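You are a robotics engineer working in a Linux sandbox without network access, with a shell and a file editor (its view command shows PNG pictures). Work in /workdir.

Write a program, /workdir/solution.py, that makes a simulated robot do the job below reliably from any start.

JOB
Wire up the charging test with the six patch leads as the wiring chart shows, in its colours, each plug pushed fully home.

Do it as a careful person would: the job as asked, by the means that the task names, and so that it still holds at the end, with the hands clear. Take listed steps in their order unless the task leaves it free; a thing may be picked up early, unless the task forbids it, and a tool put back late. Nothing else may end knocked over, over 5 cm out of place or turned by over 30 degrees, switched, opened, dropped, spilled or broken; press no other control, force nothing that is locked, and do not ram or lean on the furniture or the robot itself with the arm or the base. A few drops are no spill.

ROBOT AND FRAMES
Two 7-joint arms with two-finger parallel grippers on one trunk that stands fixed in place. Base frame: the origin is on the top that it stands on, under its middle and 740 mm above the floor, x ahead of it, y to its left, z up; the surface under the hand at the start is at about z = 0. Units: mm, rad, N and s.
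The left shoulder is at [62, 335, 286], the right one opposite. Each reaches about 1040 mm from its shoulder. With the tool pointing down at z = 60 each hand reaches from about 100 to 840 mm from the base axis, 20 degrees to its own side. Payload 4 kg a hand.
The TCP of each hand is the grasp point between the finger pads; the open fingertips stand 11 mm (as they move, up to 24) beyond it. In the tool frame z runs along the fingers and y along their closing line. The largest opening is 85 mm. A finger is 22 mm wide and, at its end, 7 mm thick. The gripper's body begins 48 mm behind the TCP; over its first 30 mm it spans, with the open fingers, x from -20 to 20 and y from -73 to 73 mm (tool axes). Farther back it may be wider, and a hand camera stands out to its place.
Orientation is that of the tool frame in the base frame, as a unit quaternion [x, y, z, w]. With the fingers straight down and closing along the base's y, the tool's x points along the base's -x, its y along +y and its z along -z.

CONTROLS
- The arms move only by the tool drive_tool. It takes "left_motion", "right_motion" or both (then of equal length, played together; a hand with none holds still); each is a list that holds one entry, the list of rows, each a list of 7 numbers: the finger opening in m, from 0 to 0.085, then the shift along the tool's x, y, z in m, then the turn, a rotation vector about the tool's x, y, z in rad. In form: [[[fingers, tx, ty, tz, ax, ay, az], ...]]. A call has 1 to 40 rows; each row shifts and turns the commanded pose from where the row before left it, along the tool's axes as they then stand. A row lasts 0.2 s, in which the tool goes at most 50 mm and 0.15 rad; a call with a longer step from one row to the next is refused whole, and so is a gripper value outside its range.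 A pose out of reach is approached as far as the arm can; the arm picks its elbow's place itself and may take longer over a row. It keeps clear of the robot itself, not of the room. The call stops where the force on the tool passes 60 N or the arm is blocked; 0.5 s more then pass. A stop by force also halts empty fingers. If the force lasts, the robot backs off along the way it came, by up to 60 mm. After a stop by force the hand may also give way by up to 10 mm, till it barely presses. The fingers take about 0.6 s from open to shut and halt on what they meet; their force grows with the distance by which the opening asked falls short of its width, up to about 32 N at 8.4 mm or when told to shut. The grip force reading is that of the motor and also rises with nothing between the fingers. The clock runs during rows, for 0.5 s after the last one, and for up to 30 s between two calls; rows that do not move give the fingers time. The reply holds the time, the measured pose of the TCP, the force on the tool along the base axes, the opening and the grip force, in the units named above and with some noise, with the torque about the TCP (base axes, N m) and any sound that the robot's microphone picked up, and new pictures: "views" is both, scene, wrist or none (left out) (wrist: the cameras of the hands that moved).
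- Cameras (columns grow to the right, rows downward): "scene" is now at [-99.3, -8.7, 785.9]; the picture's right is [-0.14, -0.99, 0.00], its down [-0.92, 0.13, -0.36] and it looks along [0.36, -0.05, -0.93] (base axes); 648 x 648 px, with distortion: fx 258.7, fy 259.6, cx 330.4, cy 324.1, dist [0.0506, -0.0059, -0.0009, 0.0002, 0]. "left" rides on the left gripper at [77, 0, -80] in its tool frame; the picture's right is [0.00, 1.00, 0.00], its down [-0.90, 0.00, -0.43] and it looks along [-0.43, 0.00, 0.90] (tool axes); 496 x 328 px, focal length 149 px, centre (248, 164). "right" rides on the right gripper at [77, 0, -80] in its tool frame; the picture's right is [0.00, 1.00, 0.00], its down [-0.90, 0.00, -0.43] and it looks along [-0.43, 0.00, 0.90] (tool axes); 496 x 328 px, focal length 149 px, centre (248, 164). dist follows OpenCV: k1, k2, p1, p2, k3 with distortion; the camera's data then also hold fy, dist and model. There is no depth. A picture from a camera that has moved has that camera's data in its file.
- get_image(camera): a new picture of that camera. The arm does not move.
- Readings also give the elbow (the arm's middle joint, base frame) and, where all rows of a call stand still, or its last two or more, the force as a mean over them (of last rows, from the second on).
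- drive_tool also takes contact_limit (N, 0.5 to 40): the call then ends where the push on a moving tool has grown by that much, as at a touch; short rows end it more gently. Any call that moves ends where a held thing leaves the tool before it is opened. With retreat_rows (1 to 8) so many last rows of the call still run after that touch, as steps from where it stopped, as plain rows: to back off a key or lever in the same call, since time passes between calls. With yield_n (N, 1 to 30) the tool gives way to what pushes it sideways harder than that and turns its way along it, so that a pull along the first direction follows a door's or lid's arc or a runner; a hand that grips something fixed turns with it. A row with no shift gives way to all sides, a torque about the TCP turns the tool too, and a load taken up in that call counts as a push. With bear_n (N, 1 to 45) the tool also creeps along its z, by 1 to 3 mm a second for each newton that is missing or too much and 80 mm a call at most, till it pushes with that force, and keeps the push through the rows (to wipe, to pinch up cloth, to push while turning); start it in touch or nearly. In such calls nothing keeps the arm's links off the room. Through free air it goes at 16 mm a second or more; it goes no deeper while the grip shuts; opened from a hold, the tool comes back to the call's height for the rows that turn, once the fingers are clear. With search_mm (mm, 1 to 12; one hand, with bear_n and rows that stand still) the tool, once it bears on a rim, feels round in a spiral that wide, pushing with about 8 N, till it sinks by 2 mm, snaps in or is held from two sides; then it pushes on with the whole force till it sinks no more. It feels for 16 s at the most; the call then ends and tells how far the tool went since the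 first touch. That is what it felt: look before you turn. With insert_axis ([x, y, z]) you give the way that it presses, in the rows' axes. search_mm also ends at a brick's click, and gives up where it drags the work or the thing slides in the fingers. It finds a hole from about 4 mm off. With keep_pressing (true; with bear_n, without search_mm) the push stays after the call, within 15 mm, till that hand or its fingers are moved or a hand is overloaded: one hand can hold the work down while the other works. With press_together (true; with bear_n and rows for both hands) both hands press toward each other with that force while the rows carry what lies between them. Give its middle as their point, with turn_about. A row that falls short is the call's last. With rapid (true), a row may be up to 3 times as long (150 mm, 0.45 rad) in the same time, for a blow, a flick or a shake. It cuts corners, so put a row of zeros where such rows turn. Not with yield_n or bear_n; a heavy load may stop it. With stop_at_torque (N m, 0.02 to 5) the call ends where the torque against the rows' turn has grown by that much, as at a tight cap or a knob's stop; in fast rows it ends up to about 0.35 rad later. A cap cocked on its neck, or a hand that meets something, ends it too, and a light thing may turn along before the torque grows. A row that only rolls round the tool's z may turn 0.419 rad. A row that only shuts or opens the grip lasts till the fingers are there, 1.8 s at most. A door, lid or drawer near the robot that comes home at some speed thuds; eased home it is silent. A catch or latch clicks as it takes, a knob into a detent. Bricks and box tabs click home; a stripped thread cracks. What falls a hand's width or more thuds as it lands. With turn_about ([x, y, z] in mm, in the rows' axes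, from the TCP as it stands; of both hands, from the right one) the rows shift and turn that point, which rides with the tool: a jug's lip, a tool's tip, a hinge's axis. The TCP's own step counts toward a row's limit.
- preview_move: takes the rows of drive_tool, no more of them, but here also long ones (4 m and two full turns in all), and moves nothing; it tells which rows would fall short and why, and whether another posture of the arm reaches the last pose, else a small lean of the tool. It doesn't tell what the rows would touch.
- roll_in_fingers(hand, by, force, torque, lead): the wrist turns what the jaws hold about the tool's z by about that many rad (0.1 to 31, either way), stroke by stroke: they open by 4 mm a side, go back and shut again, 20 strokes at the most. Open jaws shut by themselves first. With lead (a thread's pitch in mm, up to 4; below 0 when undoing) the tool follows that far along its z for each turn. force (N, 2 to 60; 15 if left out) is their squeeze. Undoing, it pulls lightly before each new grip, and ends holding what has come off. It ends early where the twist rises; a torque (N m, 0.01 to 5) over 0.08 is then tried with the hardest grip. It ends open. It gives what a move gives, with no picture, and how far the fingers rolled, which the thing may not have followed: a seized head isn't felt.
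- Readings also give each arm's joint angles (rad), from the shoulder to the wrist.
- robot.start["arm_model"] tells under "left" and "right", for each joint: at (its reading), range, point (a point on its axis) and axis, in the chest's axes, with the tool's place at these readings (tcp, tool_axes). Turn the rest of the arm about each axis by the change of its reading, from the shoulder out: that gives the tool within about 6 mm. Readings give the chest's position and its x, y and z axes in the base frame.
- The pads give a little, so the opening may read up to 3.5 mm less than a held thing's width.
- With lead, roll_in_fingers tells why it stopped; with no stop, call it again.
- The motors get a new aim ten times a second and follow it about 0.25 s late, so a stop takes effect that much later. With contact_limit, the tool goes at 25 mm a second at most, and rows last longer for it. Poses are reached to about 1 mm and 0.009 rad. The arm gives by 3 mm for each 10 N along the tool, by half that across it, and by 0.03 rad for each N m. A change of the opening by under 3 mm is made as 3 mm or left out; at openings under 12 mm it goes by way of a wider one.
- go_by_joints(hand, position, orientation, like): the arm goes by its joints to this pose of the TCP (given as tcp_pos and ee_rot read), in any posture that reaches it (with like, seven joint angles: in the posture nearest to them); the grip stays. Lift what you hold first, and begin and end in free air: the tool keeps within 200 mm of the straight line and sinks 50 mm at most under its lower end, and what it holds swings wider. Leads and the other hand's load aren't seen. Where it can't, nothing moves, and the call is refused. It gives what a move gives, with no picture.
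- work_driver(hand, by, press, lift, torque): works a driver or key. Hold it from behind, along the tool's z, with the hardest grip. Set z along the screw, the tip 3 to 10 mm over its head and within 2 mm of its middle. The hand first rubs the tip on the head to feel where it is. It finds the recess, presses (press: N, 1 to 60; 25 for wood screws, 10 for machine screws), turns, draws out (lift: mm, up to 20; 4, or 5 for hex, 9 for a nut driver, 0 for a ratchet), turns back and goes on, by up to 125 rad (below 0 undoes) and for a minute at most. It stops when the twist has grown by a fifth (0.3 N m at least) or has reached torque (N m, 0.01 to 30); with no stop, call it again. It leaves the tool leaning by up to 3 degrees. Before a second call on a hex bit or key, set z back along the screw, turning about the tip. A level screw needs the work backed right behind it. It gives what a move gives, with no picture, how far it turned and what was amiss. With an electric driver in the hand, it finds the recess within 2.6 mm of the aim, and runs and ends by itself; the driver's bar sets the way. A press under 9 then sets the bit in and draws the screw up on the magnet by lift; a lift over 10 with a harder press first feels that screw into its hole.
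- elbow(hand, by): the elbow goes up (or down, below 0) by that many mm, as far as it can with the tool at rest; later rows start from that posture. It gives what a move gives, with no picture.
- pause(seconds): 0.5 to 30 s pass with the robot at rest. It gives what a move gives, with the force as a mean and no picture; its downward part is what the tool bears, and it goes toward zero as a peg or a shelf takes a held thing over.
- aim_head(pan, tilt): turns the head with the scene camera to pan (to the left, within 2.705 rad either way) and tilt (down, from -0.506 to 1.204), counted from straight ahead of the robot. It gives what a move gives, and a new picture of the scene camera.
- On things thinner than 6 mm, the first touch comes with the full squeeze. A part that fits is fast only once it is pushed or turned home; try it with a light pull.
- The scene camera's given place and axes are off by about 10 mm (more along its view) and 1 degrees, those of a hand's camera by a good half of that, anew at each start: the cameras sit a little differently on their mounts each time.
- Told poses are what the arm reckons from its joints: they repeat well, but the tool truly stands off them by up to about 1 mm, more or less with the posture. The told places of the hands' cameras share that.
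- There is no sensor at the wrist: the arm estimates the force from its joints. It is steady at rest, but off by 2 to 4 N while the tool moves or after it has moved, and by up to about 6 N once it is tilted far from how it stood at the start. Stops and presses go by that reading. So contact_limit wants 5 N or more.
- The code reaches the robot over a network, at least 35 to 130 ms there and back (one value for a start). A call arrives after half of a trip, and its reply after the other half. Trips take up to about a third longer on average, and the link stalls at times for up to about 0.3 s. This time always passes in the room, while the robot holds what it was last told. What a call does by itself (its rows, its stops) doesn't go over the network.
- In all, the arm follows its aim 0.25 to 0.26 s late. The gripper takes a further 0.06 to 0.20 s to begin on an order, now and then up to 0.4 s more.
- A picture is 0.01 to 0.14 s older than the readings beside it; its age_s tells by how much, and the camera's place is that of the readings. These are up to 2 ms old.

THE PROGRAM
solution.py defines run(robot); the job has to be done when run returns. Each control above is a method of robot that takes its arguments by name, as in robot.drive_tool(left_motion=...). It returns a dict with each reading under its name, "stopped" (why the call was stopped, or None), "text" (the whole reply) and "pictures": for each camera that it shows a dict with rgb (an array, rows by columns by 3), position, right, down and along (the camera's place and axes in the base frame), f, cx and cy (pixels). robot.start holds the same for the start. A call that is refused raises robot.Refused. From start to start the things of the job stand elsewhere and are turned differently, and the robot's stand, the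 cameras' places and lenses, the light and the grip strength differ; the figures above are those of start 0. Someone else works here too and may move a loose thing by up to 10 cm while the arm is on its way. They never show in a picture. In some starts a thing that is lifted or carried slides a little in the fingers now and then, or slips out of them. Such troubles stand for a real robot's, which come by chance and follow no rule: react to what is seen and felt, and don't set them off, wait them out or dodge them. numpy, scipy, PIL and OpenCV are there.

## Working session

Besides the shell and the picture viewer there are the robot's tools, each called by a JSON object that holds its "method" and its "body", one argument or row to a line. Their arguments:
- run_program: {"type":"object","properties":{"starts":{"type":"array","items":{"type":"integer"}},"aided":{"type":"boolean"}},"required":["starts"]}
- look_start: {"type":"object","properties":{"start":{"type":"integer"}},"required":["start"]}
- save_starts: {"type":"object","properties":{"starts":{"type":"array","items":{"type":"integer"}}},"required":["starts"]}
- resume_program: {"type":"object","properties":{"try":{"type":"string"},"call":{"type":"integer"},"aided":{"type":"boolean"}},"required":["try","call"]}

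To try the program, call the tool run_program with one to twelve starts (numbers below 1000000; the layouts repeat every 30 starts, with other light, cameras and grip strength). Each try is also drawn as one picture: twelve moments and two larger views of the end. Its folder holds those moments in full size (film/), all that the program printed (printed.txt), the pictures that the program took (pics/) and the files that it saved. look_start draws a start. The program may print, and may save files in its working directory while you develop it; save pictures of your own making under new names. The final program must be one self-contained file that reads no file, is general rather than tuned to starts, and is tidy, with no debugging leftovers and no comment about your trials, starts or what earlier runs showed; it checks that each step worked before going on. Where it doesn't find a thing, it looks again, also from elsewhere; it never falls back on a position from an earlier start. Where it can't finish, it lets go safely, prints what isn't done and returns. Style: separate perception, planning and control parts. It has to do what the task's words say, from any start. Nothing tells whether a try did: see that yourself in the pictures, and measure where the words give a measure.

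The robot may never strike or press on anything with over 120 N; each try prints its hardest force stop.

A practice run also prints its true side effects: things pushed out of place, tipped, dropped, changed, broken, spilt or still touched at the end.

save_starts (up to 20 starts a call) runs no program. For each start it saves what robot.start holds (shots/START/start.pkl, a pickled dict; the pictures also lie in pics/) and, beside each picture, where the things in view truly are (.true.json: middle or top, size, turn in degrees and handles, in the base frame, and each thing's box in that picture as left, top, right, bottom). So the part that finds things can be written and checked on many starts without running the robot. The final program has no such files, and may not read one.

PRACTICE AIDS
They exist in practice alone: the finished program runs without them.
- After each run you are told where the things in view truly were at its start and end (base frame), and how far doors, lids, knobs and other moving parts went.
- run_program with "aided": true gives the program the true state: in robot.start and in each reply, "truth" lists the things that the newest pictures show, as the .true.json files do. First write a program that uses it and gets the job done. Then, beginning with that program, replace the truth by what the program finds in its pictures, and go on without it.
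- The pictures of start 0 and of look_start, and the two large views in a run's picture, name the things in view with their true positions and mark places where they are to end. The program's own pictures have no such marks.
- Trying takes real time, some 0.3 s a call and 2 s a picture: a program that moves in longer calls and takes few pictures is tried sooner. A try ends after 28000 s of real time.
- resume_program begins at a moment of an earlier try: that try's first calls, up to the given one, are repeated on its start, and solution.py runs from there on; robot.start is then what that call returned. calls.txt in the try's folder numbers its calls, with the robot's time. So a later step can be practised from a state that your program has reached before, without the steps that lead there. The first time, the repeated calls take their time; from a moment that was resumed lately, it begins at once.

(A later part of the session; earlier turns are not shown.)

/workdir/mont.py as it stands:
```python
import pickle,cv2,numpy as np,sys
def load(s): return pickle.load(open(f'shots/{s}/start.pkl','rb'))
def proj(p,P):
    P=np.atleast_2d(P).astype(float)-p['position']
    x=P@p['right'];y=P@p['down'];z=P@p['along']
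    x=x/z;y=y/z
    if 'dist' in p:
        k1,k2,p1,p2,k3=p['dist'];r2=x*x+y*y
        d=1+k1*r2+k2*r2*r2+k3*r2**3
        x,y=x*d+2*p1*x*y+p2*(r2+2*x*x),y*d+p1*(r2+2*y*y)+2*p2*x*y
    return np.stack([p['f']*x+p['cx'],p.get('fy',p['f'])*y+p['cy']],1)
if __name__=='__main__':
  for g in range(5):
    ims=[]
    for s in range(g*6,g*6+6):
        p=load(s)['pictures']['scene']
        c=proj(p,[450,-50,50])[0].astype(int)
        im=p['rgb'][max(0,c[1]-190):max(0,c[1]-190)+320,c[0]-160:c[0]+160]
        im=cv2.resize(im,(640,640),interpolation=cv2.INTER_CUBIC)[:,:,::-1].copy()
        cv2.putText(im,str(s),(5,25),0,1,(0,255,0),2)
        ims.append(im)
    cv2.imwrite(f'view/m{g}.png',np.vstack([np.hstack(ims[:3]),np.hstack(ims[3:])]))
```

View /workdir/view/a.png

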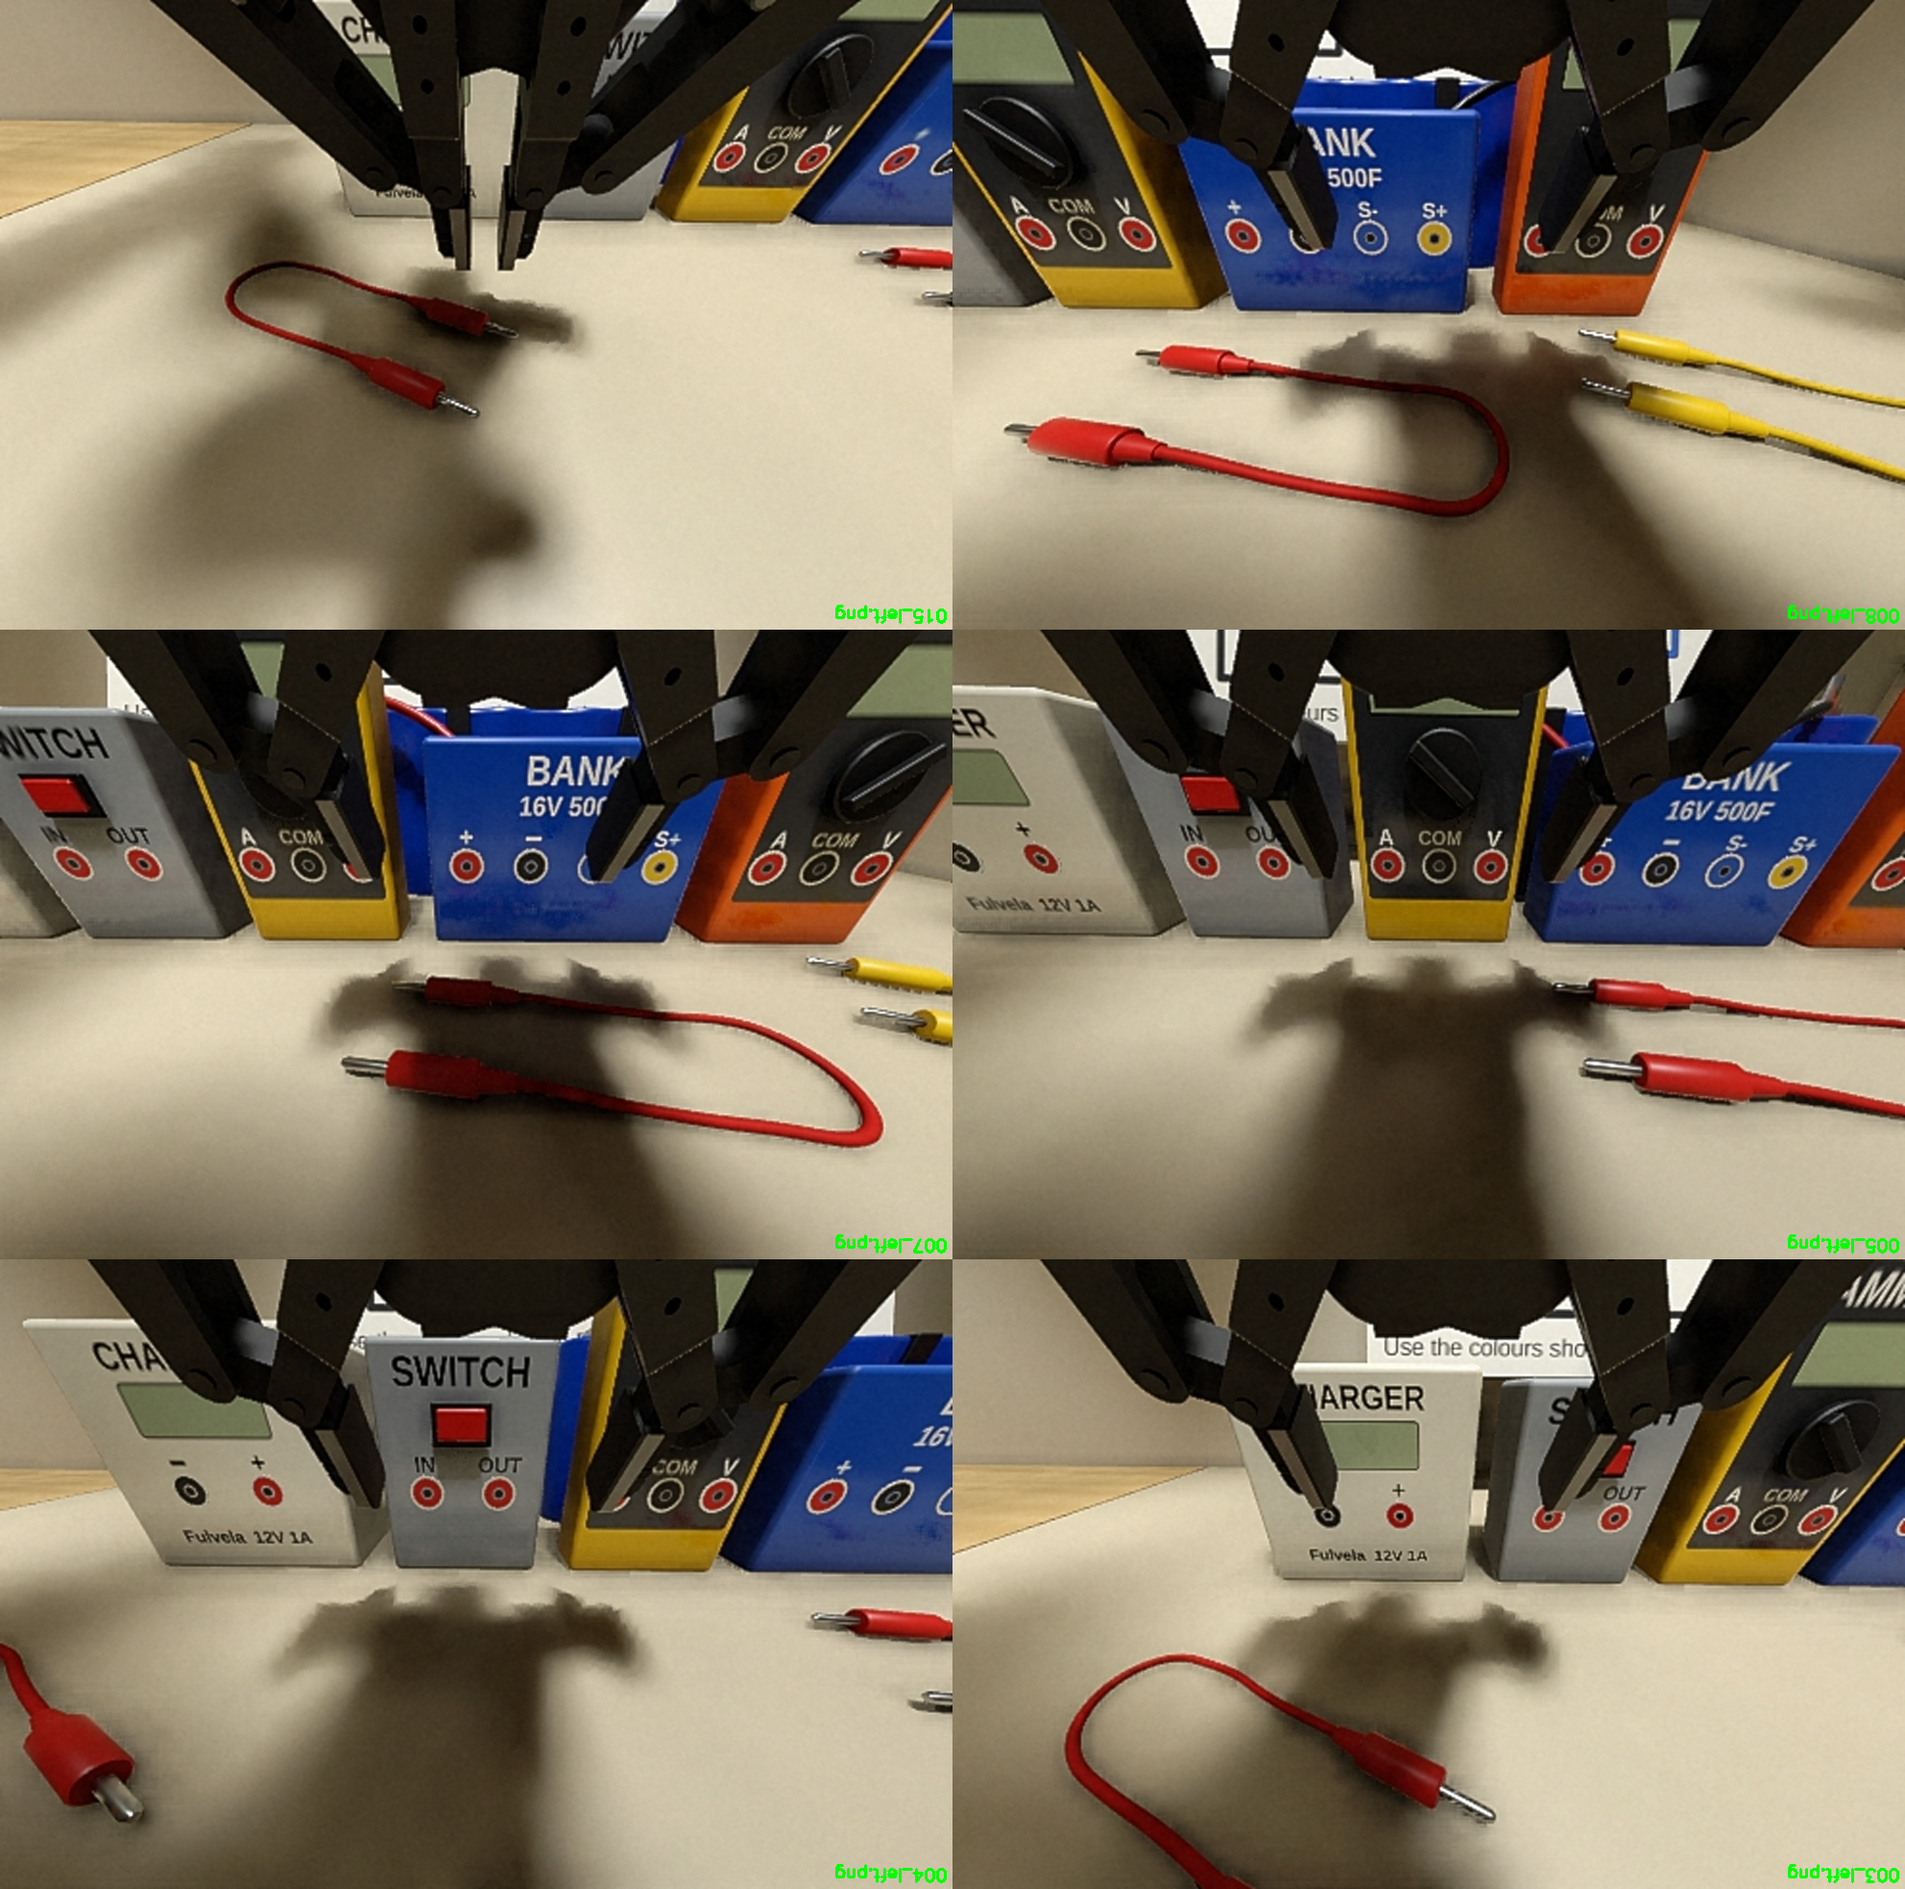

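```bash
cd /workdir; cat > dev.py <<'E'
import pickle,cv2,numpy as np,json
from scipy.spatial.transform import Rotation as Rot
from mont import proj
np.set_printoptions(precision=2,suppress=True,linewidth=160)
def ortho(p,origin,ex,ey,W,H,res):
    u,v=np.meshgrid(np.arange(int(W/res))*res,np.arange(int(H/res))*res)
    P=np.array(origin)+u.reshape(-1,1)*np.array(ex)+v.reshape(-1,1)*np.array(ey)
    q=proj(p,P); z=(P-p['position'])@p['along']; q[z<=1]=-10
    q=q.reshape(*u.shape,2).astype(np.float32)
    return cv2.remap(p['rgb'],q[...,0],q[...,1],cv2.INTER_CUBIC)
def ray(p,uv):
    d=p['right']*(uv[0]-p['cx'])/p['f']+p['down']*(uv[1]-p['cy'])/p['f']+p['along']
    return d/np.linalg.norm(d)
E
cat > t1.py <<'E'
from dev import *
L=pickle.load(open('runs/004_start0/log.pkl','rb'))
for r in L:
    if 'left' in r['pictures']:
        p=r['pictures']['left'];R=Rot.from_quat(r['left_ee_rot']).as_matrix()
        print(R.T@(p['position']-r['left_tcp_pos']),R.T@p['along']*100,R.T@p['right']*100,p['f'],p['age_s'])
print(set(t['name'] for r in L for t in r['truth']))
print(L[3]['truth'])
ps=[r['pictures']['left'] for r in L[2:12]]
best=[]
for x0 in range(430,480,2):
  for a in np.radians(np.arange(-8,8,1.)):
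    ex=[np.sin(a),-np.cos(a),0]
    ims=np.array([ortho(p,np.array([x0,0,60])-250*np.array(ex),ex,[0,0,-1],620,40,2) for p in ps]).astype(float)
    red=(ims[...,0]>2*ims[...,1]+20)
    best.append(((red.sum(0)**2).sum()/red.sum(),x0,a))
best.sort();print(best[-3:])
_,x0,a=best[-1];ex=[np.sin(a),-np.cos(a),0]
ims=[ortho(p,np.array([x0,0,90])-250*np.array(ex),ex,[0,0,-1],620,95,1/3) for p in ps]
cv2.imwrite('view/a.png',np.vstack([ims[i] for i in (0,1,2,3,4,6,8)])[:,:,::-1])
E
python3 t1.py
```

```text
[ 76.88  -0.01 -80.01] [-42.88  -0.04  90.34] [  0.05 100.     0.06] 149.0 0.054
[ 77.15  -0.19 -80.09] [-42.99   0.13  90.29] [  0.05 100.    -0.1 ] 149.0 0.052
[ 77.15  -0.29 -79.73] [-43.05   0.13  90.26] [  0.07 100.    -0.12] 149.0 0.034
[ 77.08  -0.21 -79.74] [-43.09  -0.01  90.25] [  0.11 100.     0.07] 149.0 0.056
[ 77.13   0.32 -79.69] [-43.01   0.04  90.27] [  0.03 100.    -0.02] 149.0 0.052
[ 76.87  -0.31 -79.97] [-42.85   0.12  90.35] [  0.13 100.    -0.08] 149.0 0.048
[ 76.83  -0.09 -79.86] [-42.78   0.06  90.39] [  0.16 100.    -0.  ] 149.0 0.035
[ 76.68   0.03 -79.87] [-42.91  -0.11  90.32] [ -0.07 100.     0.1 ] 149.0 0.041
[ 76.91  -0.3  -79.8 ] [-42.93   0.1   90.32] [  0.04 100.    -0.09] 149.0 0.047
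[ 77.11  -0.01 -79.73] [-42.9    0.04  90.32] [  0.11 100.     0.01] 149.0 0.043
[ 77.18  -0.11 -80.22] [-42.89  -0.04  90.34] [ -0.   100.     0.04] 149.0 0.039
[ 77.05  -0.04 -79.72] [-43.     0.1   90.28] [  0.11 100.    -0.06] 149.0 0.028
{'red banana plug', 'blue patch lead', 'black banana plug', 'yellow patch lead', 'yellow banana plug', 'black patch lead', 'red patch lead'}
[{'name': 'red patch lead', 'centre': [150.0, 208.0, 3.0], 'corners': [[171.0, 251.0, 2.0], [144.0, 254.0, 2.0], [118.0, 152.0, 6.0], [161.0, 145.0, 6.0]], 'top_z': 6.0}, {'name': 'red banana plug', 'centre': [113.0, 125.0, 6.0], 'size': [12.0, 12.0, 60.0], 'yaw': 8.0, 'tilt': 90, 'foot_top_z': [0.0, 12.0]}, {'name': 'red banana plug', 'centre': [157.0, 117.0, 6.0], 'size': [12.0, 12.0, 60.0], 'yaw': 156.0, 'tilt': 90, 'foot_top_z': [0.0, 12.0]}, {'name': 'red patch lead', 'centre': [314.0, 248.0, 3.0], 'corners': [[346.0, 285.0, 2.0], [321.0, 294.0, 2.0], [269.0, 203.0, 6.0], [309.0, 185.0, 6.0]], 'top_z': 6.0}, {'name': 'red banana plug', 'centre': [258.0, 177.0, 6.0], 'size': [12.0, 12.0, 60.0], 'yaw': -7.0, 'tilt': 90, 'foot_top_z': [0.0, 12.0]}, {'name': 'red banana plug', 'centre': [298.0, 159.0, 6.0], 'size': [12.0, 12.0, 60.0], 'yaw': 141.0, 'tilt': 90, 'foot_top_z': [0.0, 12.0]}, {'name': 'red patch lead', 'centre': [329.0, -221.0, 3.0], 'corners': [[359.0, -164.0, 6.0], [315.0, -158.0, 6.0], [303.0, -263.0, 2.0], [338.0, -269.0, 2.0]], 'top_z': 6.0}, {'name': 'red banana plug', 'centre': [319.0, -130.0, 6.0], 'size': [12.0, 12.0, 60.0], 'yaw': 33.0, 'tilt': 90, 'foot_top_z': [0.0, 12.0]}, {'name': 'red banana plug', 'centre': [362.0, -136.0, 6.0], 'size': [12.0, 12.0, 60.0], 'yaw': 142.0, 'tilt': 90, 'foot_top_z': [0.0, 12.0]}, {'name': 'black patch lead', 'centre': [64.0, -157.0, 2.0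], 'corners': [[155.0, -51.0, 6.0], [118.0, -28.0, 6.0], [-12.0, -253.0, 2.0], [16.0, -270.0, 2.0]], 'top_z': 6.0}, {'name': 'black banana plug', 'centre': [133.0, -4.0, 6.0], 'size': [12.0, 12.0, 60.0], 'yaw': -25.0, 'tilt': 90, 'foot_top_z': [0.0, 12.0]}, {'name': 'black banana plug', 'centre': [170.0, -27.0, 6.0], 'size': [12.0, 12.0, 60.0], 'yaw': -26.0, 'tilt': 90, 'foot_top_z': [0.0, 12.0]}, {'name': 'yellow patch lead', 'centre': [326.0, -430.0, 3.0], 'corners': [[369.0, -383.0, 6.0], [328.0, -366.0, 6.0], [295.0, -466.0, 2.0], [325.0, -477.0, 2.0]], 'top_z': 6.0}, {'name': 'yellow banana plug', 'centre': [339.0, -340.0, 6.0], 'size': [12.0, 12.0, 60.0], 'yaw': 134.0, 'tilt': 90, 'foot_top_z': [0.0, 12.0]}, {'name': 'yellow banana plug', 'centre': [380.0, -357.0, 6.0], 'size': [12.0, 12.0, 60.0], 'yaw': 12.0, 'tilt': 90, 'foot_top_z': [0.0, 12.0]}, {'name': 'blue patch lead', 'centre': [217.0, -407.0, 3.0], 'corners': [[246.0, -447.0, 2.0], [220.0, -343.0, 6.0], [178.0, -356.0, 6.0], [217.0, -458.0, 2.0]], 'top_z': 6.0}]
[(np.float64(3.985635359116022), 432, np.float64(-0.03490658503988659)), (np.float64(4.097427002023706), 430, np.float64(-0.017453292519943295)), (np.float64(4.098092643051771), 430, np.float64(-0.03490658503988659))]
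```

View /workdir/view/a.png

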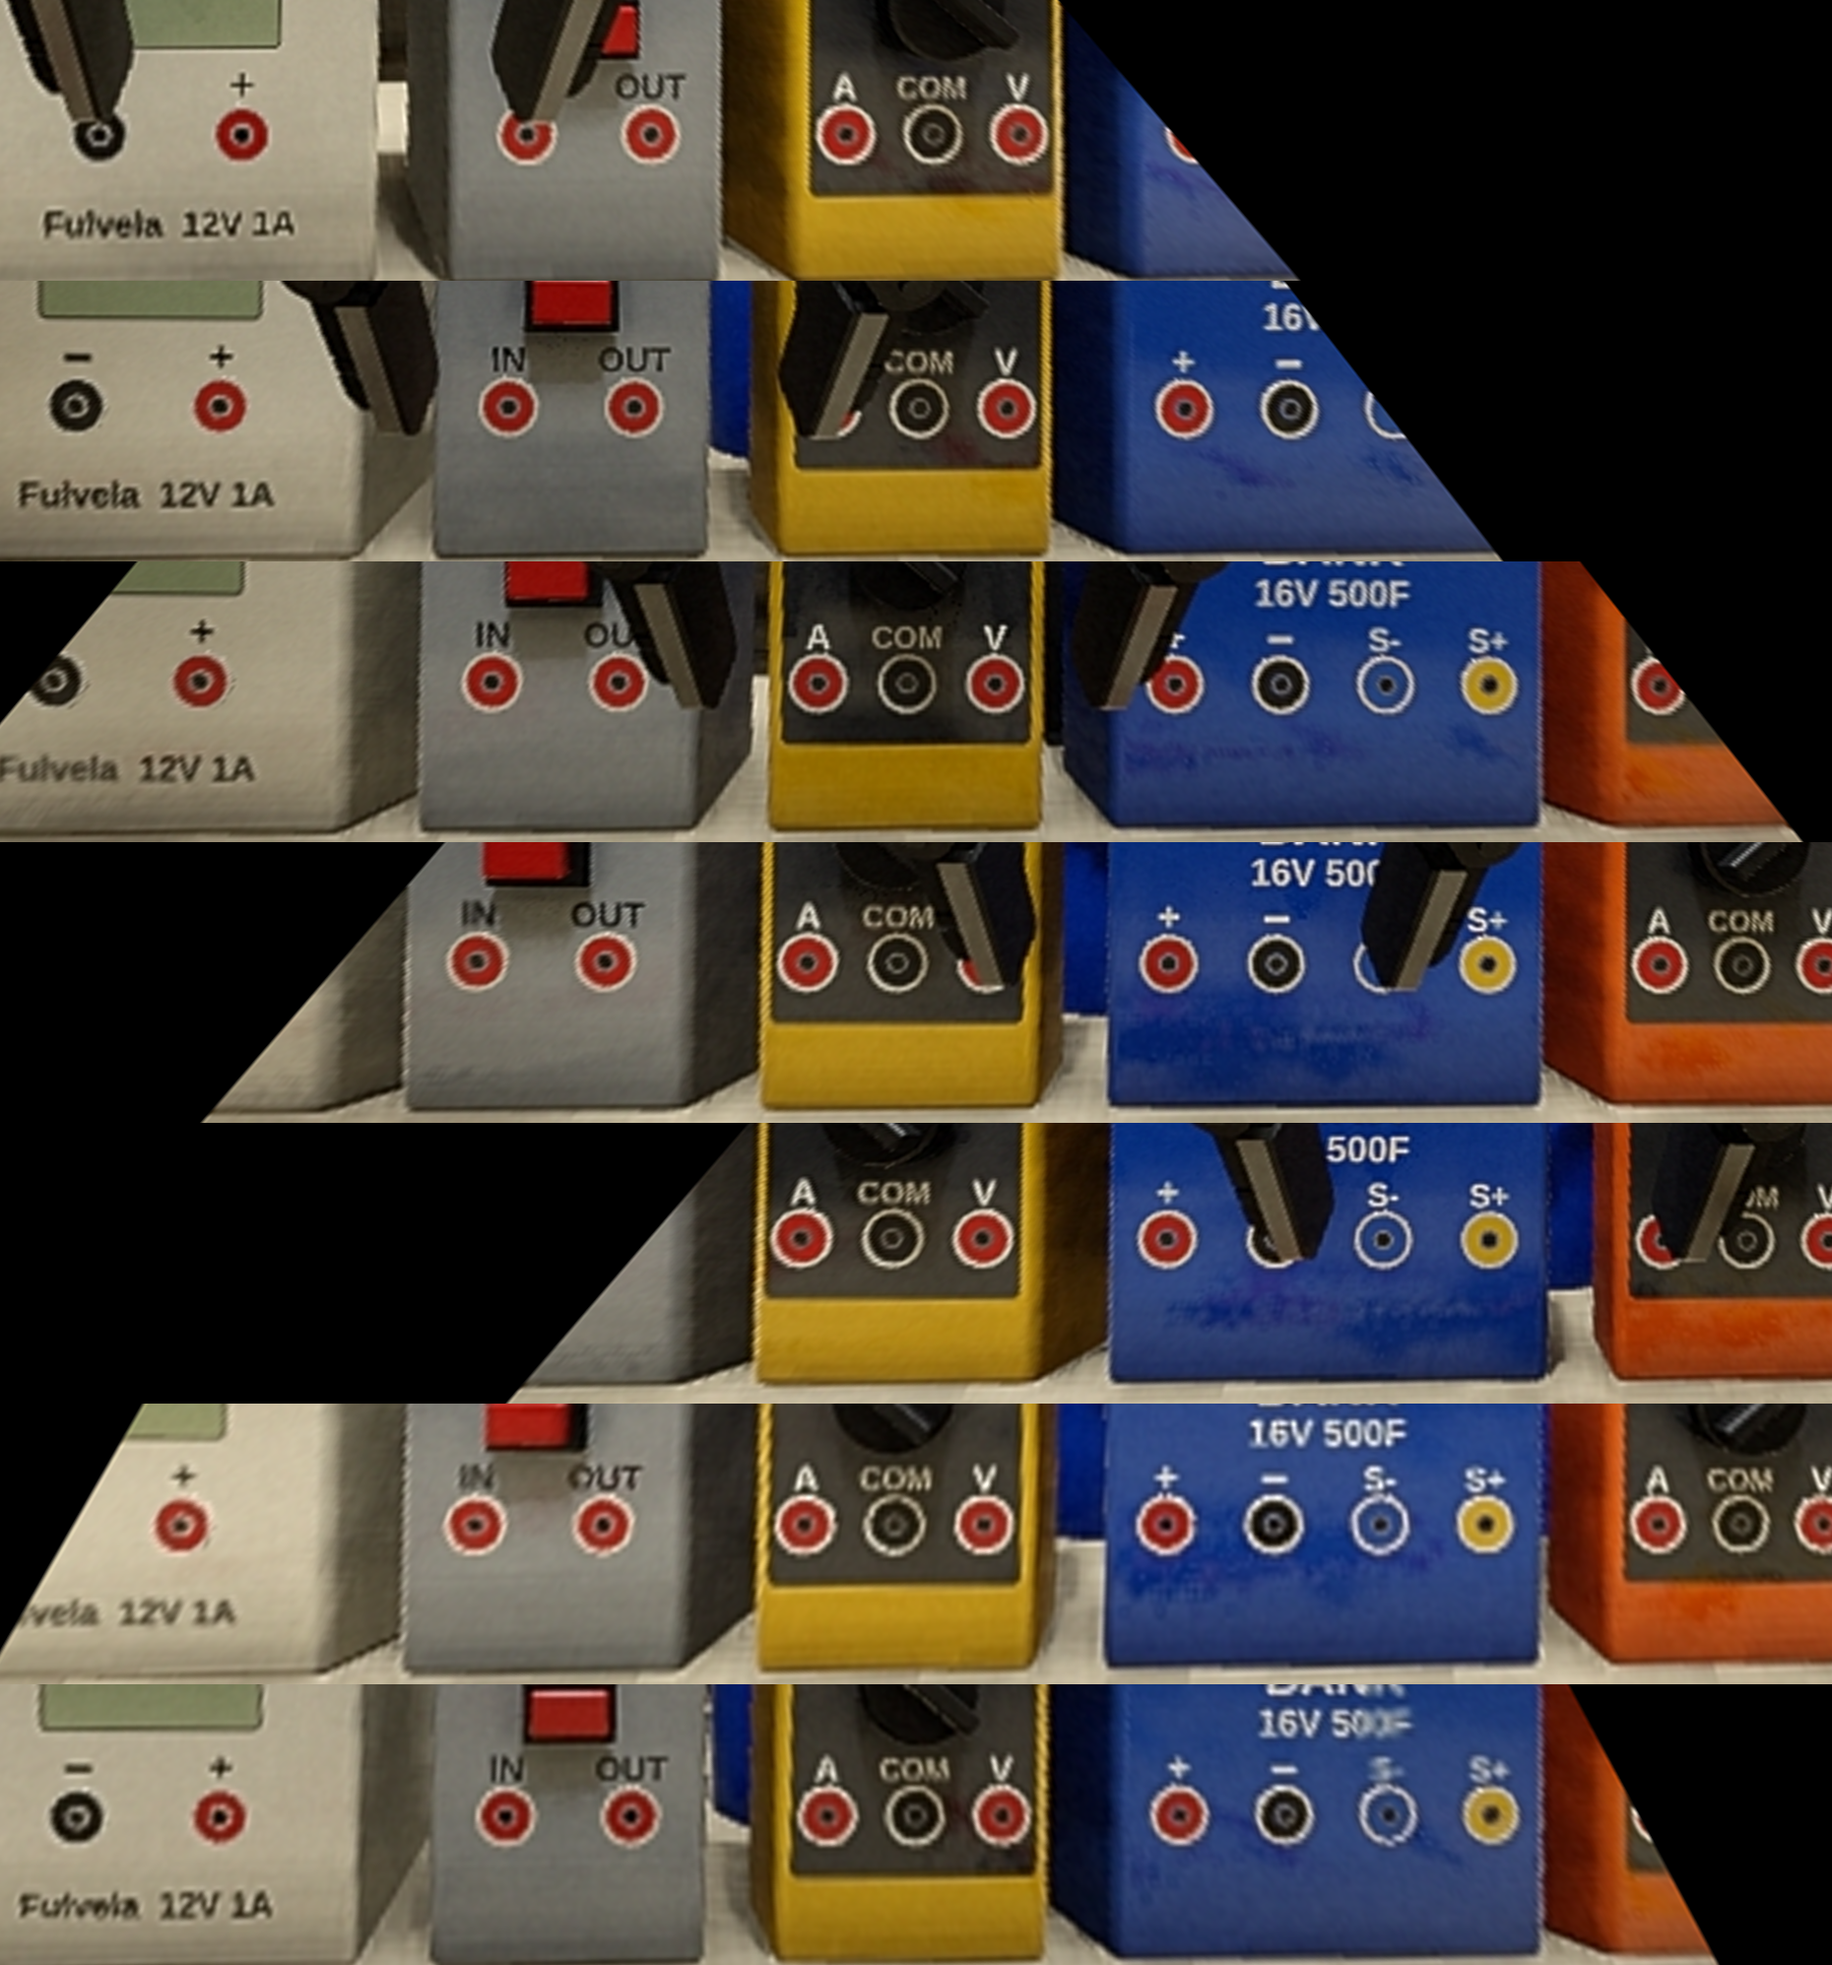

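```bash
cd /workdir; cat > t1.py <<'E'
from dev import *
from scipy.optimize import least_squares
L=pickle.load(open('runs/004_start0/log.pkl','rb'))
ps=[r['pictures']['left'] for r in L[2:12]]
best=[]
for x0 in range(410,440,1):
  for a in np.radians(np.arange(-6,3,.5)):
    ex=[np.sin(a),-np.cos(a),0]
    ims=np.array([ortho(p,np.array([x0,0,60])-250*np.array(ex),ex,[0,0,-1],620,30,2) for p in ps]).astype(float)
    red=(ims[...,0]>2*ims[...,1]+20)
    best.append(((red.sum(0)**2).sum()/red.sum(),x0,a))
best.sort();print(best[-3:])
_,x0,a=best[-1];ex=np.array([np.sin(a),-np.cos(a),0])
o=np.array([x0,0,90])-250*ex
ims=[ortho(p,o,ex,[0,0,-1],680,95,1/2) for p in ps]
cv2.imwrite('view/a.png',np.vstack([ims[i] for i in (0,2,4,5,6,8)])[:,:,::-1])
# ring template: rotational symmetry detector
obs=[]
for i,im in enumerate(ims):
    g=im.astype(np.float32)
    yy,xx=np.mgrid[-20:21,-20:21]/2; r=np.hypot(xx,yy)
    tot=0;sym=0
    bins=np.arange(0,10.1,1)
    disc=(r<10).astype(np.float32);n=disc.sum()
    m=cv2.filter2D(g,-1,disc/n); var=(cv2.filter2D(g*g,-1,disc/n)-m*m).sum(2)
    ex2=0
    for b in bins[:-1]:
        k=((r>=b)&(r<b+1)).astype(np.float32)
        mk=cv2.filter2D(g,-1,k/k.sum()); ex2=ex2+k.sum()/n*((mk-m)**2).sum(2)
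    sc=ex2/(var+100)
    mx=cv2.dilate(sc,np.ones((21,21)))
    for y,x in zip(*np.nonzero((sc==mx)&(sc>.5))):
        dx=(sc[y,x-1]-sc[y,x+1])/2/(sc[y,x-1]+sc[y,x+1]-2*sc[y,x]);dy=(sc[y-1,x]-sc[y+1,x])/2/(sc[y-1,x]+sc[y+1,x]-2*sc[y,x])
        P=o+ex*(x+dx)/2+np.array([0,0,-1])*(y+dy)/2
        obs.append((i,(x+dx)/2,P[2],sc[y,x],proj(ps[i],P)[0]))
    print(i,[(round(float(q[1]),1),round(float(q[2]),1),round(float(q[3]),2)) for q in sorted([q for q in obs if q[0]==i],key=lambda q:q[1])])
us=sorted(q[1] for q in obs);cl=[[us[0]]]
for u in us[1:]:
    if u-cl[-1][-1]>10: cl.append([])
    cl[-1].append(u)
cu=np.array([np.mean(c) for c in cl]);print(cu)
ids=[np.argmin(abs(cu-q[1])) for q in obs]
P0=np.array([o+ex*u+[0,0,-42] for u in cu])
def res(x):
    P=x[6:].reshape(-1,3);out=[]
    for q,j in zip(obs,ids):
        p=ps[q[0]];R=np.stack([p['right'],p['down'],p['along']],1)
        c=Rot.from_rotvec(x[3:6]).as_matrix().T@(R.T@(P[j]-p['position'])-x[:3])
        out+=list(c[:2]/c[2]*p['f']+[p['cx'],p['cy']]-q[4])
    return np.r_[np.array(out)/.3,x[:3]/5,x[3:6]/.01]
s=least_squares(res,np.r_[np.zeros(6),P0.ravel()],loss='soft_l1')
print(s.x[:3],np.degrees(s.x[3:6]),np.std(s.fun[:-6])*.3);P=s.x[6:].reshape(-1,3);print(P)
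e=P[-1]-P[0];e/=np.linalg.norm(e);print((P-P[0])@e,(P-P[0])@[e[1],-e[0],0])
print(np.sqrt(np.diag(np.linalg.inv(s.jac.T@s.jac)))[:9])
E
python3 t1.py
```

```text
[(np.float64(4.903719912472647), 422, np.float64(-0.008726646259971648)), (np.float64(4.911504424778761), 422, np.float64(0.0)), (np.float64(4.946637426900585), 423, np.float64(-0.008726646259971648))]
0 [(38.5, 49.4, 0.64), (83.0, 49.0, 0.91), (214.8, 47.8, 0.86), (279.6, 47.2, 0.83), (309.0, 46.9, 0.83), (338.3, 46.6, 0.81)]
1 [(38.6, 50.9, 0.89), (82.9, 50.6, 0.9), (173.6, 49.7, 0.86), (213.9, 49.3, 0.86), (307.5, 48.5, 0.81), (336.7, 48.2, 0.8), (397.0, 47.6, 0.85), (433.2, 47.3, 0.83)]
2 [(83.4, 52.4, 0.88), (173.6, 51.6, 0.88), (213.5, 51.2, 0.86), (277.6, 50.6, 0.81), (306.6, 50.3, 0.75), (335.5, 50.0, 0.82), (395.5, 49.3, 0.51), (431.4, 49.0, 0.87), (467.4, 48.7, 0.8), (503.3, 48.3, 0.8)]
3 [(174.6, 52.1, 0.87), (214.3, 51.7, 0.84), (278.0, 51.0, 0.82), (306.9, 50.8, 0.76), (395.4, 49.9, 0.84), (431.2, 49.6, 0.83), (502.9, 48.9, 0.82), (562.6, 48.3, 0.79), (591.5, 48.0, 0.83), (620.5, 47.7, 0.79)]
4 [(280.1, 52.8, 0.79), (308.8, 52.5, 0.79), (310.3, 89.8, 0.53), (337.5, 52.2, 0.79), (396.9, 51.7, 0.84), (468.1, 51.0, 0.8), (503.8, 50.6, 0.81), (620.5, 49.5, 0.82)]
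5 [(172.5, 54.2, 0.87), (212.7, 53.7, 0.87), (277.0, 53.1, 0.85), (306.0, 52.8, 0.83), (335.0, 52.5, 0.84), (395.1, 51.9, 0.87), (431.0, 51.5, 0.88), (467.0, 51.1, 0.87), (502.8, 50.8, 0.84), (562.5, 50.1, 0.86), (591.4, 49.9, 0.85), (620.2, 49.5, 0.81)]
6 [(81.0, 54.3, 0.88), (81.8, 70.8, 0.52), (171.8, 53.3, 0.87), (212.0, 52.9, 0.88), (276.3, 52.2, 0.82), (305.5, 51.8, 0.81), (334.5, 51.5, 0.86), (394.4, 50.8, 0.84), (430.5, 50.5, 0.9), (466.4, 50.0, 0.85), (502.1, 49.6, 0.85), (561.8, 48.8, 0.82), (590.7, 48.6, 0.85), (619.5, 48.2, 0.8)]
7 [(35.4, 52.6, 0.9), (80.2, 52.2, 0.87), (80.7, 68.7, 0.53), (171.5, 51.2, 0.87), (211.9, 50.8, 0.87), (276.5, 50.1, 0.85), (305.7, 49.8, 0.81), (334.7, 49.4, 0.85), (394.9, 48.9, 0.86), (430.9, 48.4, 0.89), (466.9, 48.0, 0.85), (502.7, 47.6, 0.82), (562.4, 47.0, 0.83), (591.1, 46.7, 0.83), (619.8, 46.3, 0.8)]
8 [(36.9, 51.1, 0.91), (81.5, 50.6, 0.9), (81.7, 67.1, 0.55), (172.4, 49.7, 0.88), (212.8, 49.3, 0.87), (277.4, 48.6, 0.85), (306.5, 48.4, 0.87), (335.6, 48.1, 0.85), (395.8, 47.4, 0.86), (431.9, 47.0, 0.88), (467.8, 46.6, 0.81), (503.8, 46.1, 0.82)]
9 [(37.5, 50.2, 0.9), (82.2, 49.7, 0.88), (173.5, 48.9, 0.89), (214.0, 48.4, 0.89), (278.6, 47.7, 0.85), (307.8, 47.5, 0.85), (336.9, 47.3, 0.85), (397.3, 46.5, 0.84), (433.4, 46.2, 0.88), (469.4, 46.0, 0.85)]
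[ 37.39  81.85 172.94 213.34 277.9  307.33 336.08 395.82 431.69 467.58 503.07 562.33 591.19 620.1 ]
[ 8.21 -5.07 -0.48] [-0.    0.12 -0.81] 3.3241332159570334
[[ 419.43  219.76   45.41]
 [ 419.09  175.7    45.91]
 [ 419.3    85.48   45.68]
 [ 419.3    45.5    45.76]
 [ 419.42  -18.5    45.79]
 [ 419.29  -47.44   45.97]
 [ 419.42  -76.46   45.92]
 [ 419.48 -136.39   45.91]
 [ 419.34 -172.18   46.04]
 [ 419.77 -208.45   45.97]
 [ 420.   -244.5    45.8 ]
 [ 420.18 -304.62   45.63]
 [ 420.45 -333.97   45.6 ]
 [ 420.56 -363.26   45.66]]
[  0.    44.05 134.28 174.26 238.25 267.2  296.22 356.15 391.94 428.21 464.26 524.38 553.73 583.02] [0.   0.42 0.39 0.47 0.47 0.66 0.59 0.64 0.85 0.48 0.33 0.27 0.05 0.  ]
[9.23 0.99 1.29 0.   0.   0.   1.05 9.22 2.22]
```

```bash
cd /workdir; cat > t2.py <<'E'
from dev import *
from mont import load
ims=[]
for s in (0,1,9,13,22,29):
    p=load(s)['pictures']['scene']
    im=ortho(p,[950,700,0],[0,-1,0],[-1,0,0],1600,1150,2.5)
    for y in range(-900,701,100): cv2.line(im,(int((700-y)/2.5),0),(int((700-y)/2.5),1000),(0,255,0) if y%500 else (255,0,255),1)
    for x in range(-200,951,100): cv2.line(im,(0,int((950-x)/2.5)),(1000,int((950-x)/2.5)),(0,255,0) if x%500 else (255,0,255),1)
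    ims.append(im)
cv2.imwrite('view/a.png',np.vstack([np.hstack(ims[:3]),np.hstack(ims[3:])])[:,:,::-1])
for s in range(30):
    T={}
    for c in ('scene','left','right'):
        for t in json.load(open(f'shots/{s}/pics/000_{c}.true.json'))['things']:
            T[(t['name'],tuple(t['centre']))]=t
    print(s,' '.join(f"{n[:3]}{int(c[0])},{int(c[1])}"+(f",z{c[2]}" if c[2]!=6 else '') for (n,c) in T if 'plug' in n))
E
python3 t2.py
```

```text
0 red113,125 red157,117 red258,177 red298,159 red319,-130 red362,-136 bla133,-4 bla170,-27 yel339,-340 yel380,-357
1 red201,202 red244,211 red336,190 red372,165 red315,-3 red359,-4 bla276,76 bla318,91 yel324,-351 yel363,-370
2 red116,183 red159,178 red335,70 red376,86 red312,-83 red356,-86 bla138,2 bla182,0 yel294,-224 yel328,-197
3 red101,139 red137,164 red265,115 red304,134 red260,-140 red296,-114 bla158,-14 bla194,-40 yel244,-316 yel284,-333
4 red120,135 red158,158 red263,168 red306,160 red312,35 red355,45 bla160,-47 bla200,-28 yel294,-243 yel336,-228
5 red89,149 red132,138 red273,173 red316,167 red286,-51 red326,-33 bla174,-4 bla214,14 yel316,-250 yel354,-271
6 red181,149 red224,154 red303,136 red346,142 red291,-99 red325,-106 bla148,-21 bla189,-6 yel335,-280 yel378,-272
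7 red209,118 red244,92 red319,75 red359,59 red299,-132 red342,-140 bla90,-105 bla132,-93 yel319,-320 yel357,-342
8 red194,229 red235,213 red328,168 red370,153 red181,-107 red225,-104 bla95,-43 bla131,-68 yel354,-325 yel397,-318
9 red151,299 red195,305 red275,261 red315,242 red336,90 red376,72 bla170,65 bla210,82 yel312,-211 yel356,-210
10 red152,180 red196,181 red291,178 red334,169 red347,-70 red382,-43 bla156,39 bla197,56 yel313,-250 yel355,-238
11 red214,165 red257,155 red315,75 red359,68 red300,-4 red341,-19 bla135,-25 bla179,-26 yel335,-346 yel378,-340
12 red182,163 red224,177 red291,172 red331,156 red301,-20 red338,-43 bla136,-73 bla179,-62 yel289,-337 yel331,-326
13 red185,147 red221,172 red329,199 red371,188 red297,-122 red341,-116 bla255,76 bla298,71 yel318,-359 yel362,-356
14 red200,178 red244,177 red295,168 red337,181 red304,-124 red348,-124 bla227,49 bla270,38 yel322,-317 yel363,-302
15 red141,162 red183,149 red315,167 red357,179 red282,-41 red325,-36 bla112,33 bla154,18 yel301,-337 yel342,-351
16 red187,222 red231,217 red341,222 red384,215 red333,24 red372,2 bla276,130 bla317,145 yel280,-168 yel324,-175
17 red204,328 red247,323 red293,264 red336,259 red308,41 red343,51 bla191,200 bla231,221 yel352,-147 yel396,-144
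18 red204,159 red243,178 red336,82 red375,103 red280,-124 red324,-115 bla209,70 bla248,52 yel326,-261 yel365,-240
19 red119,144 red163,145 red320,132 red363,123 red324,-56 red367,-48 bla155,37 bla190,10 yel307,-204 yel347,-223
20 red184,204 red227,193 red290,112 red333,123 red340,-31 red384,-28 bla144,54 bla185,69 yel350,-213 yel394,-215
21 red166,211 red210,210 red333,74 red376,83 red343,-124 red384,-139 bla245,21 bla288,15 yel314,-301 yel357,-292
22 red170,137 red213,148 red264,147 red301,124 red301,16 red345,17 bla106,-62 bla141,-35 yel333,-208 yel377,-211
23 red97,117 red140,129 red326,142 red370,142 red276,-131 red320,-129 bla274,44 bla314,61 yel329,-362 yel373,-364
24 red155,185 red197,197 red284,84 red328,85 red299,-76 red339,-95 bla139,21 bla182,17 yel312,-278 yel355,-289
25 red189,201 red232,203 red322,185 red362,168 red303,41 red346,28 bla180,72 bla215,45 yel283,-300 yel327,-300
26 red109,136 red153,139 red293,174 red337,176 red293,-134 red328,-114 bla345,50 bla390,44 yel340,-382 yel377,-358
27 red140,134 red178,157 red290,150 red332,162 red288,-46 red330,-33 bla127,-19 bla170,-10 yel313,-276 yel348,-303
28 red56,118 red91,144 red281,222 red324,213 red275,-51 red314,-29 bla207,157 bla245,135 yel265,-203 yel302,-227
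29 red61,91 red104,100 red251,55 red292,40 red282,-147 red323,-162 bla124,15 bla168,20 yel238,-371 yel282,-374
```

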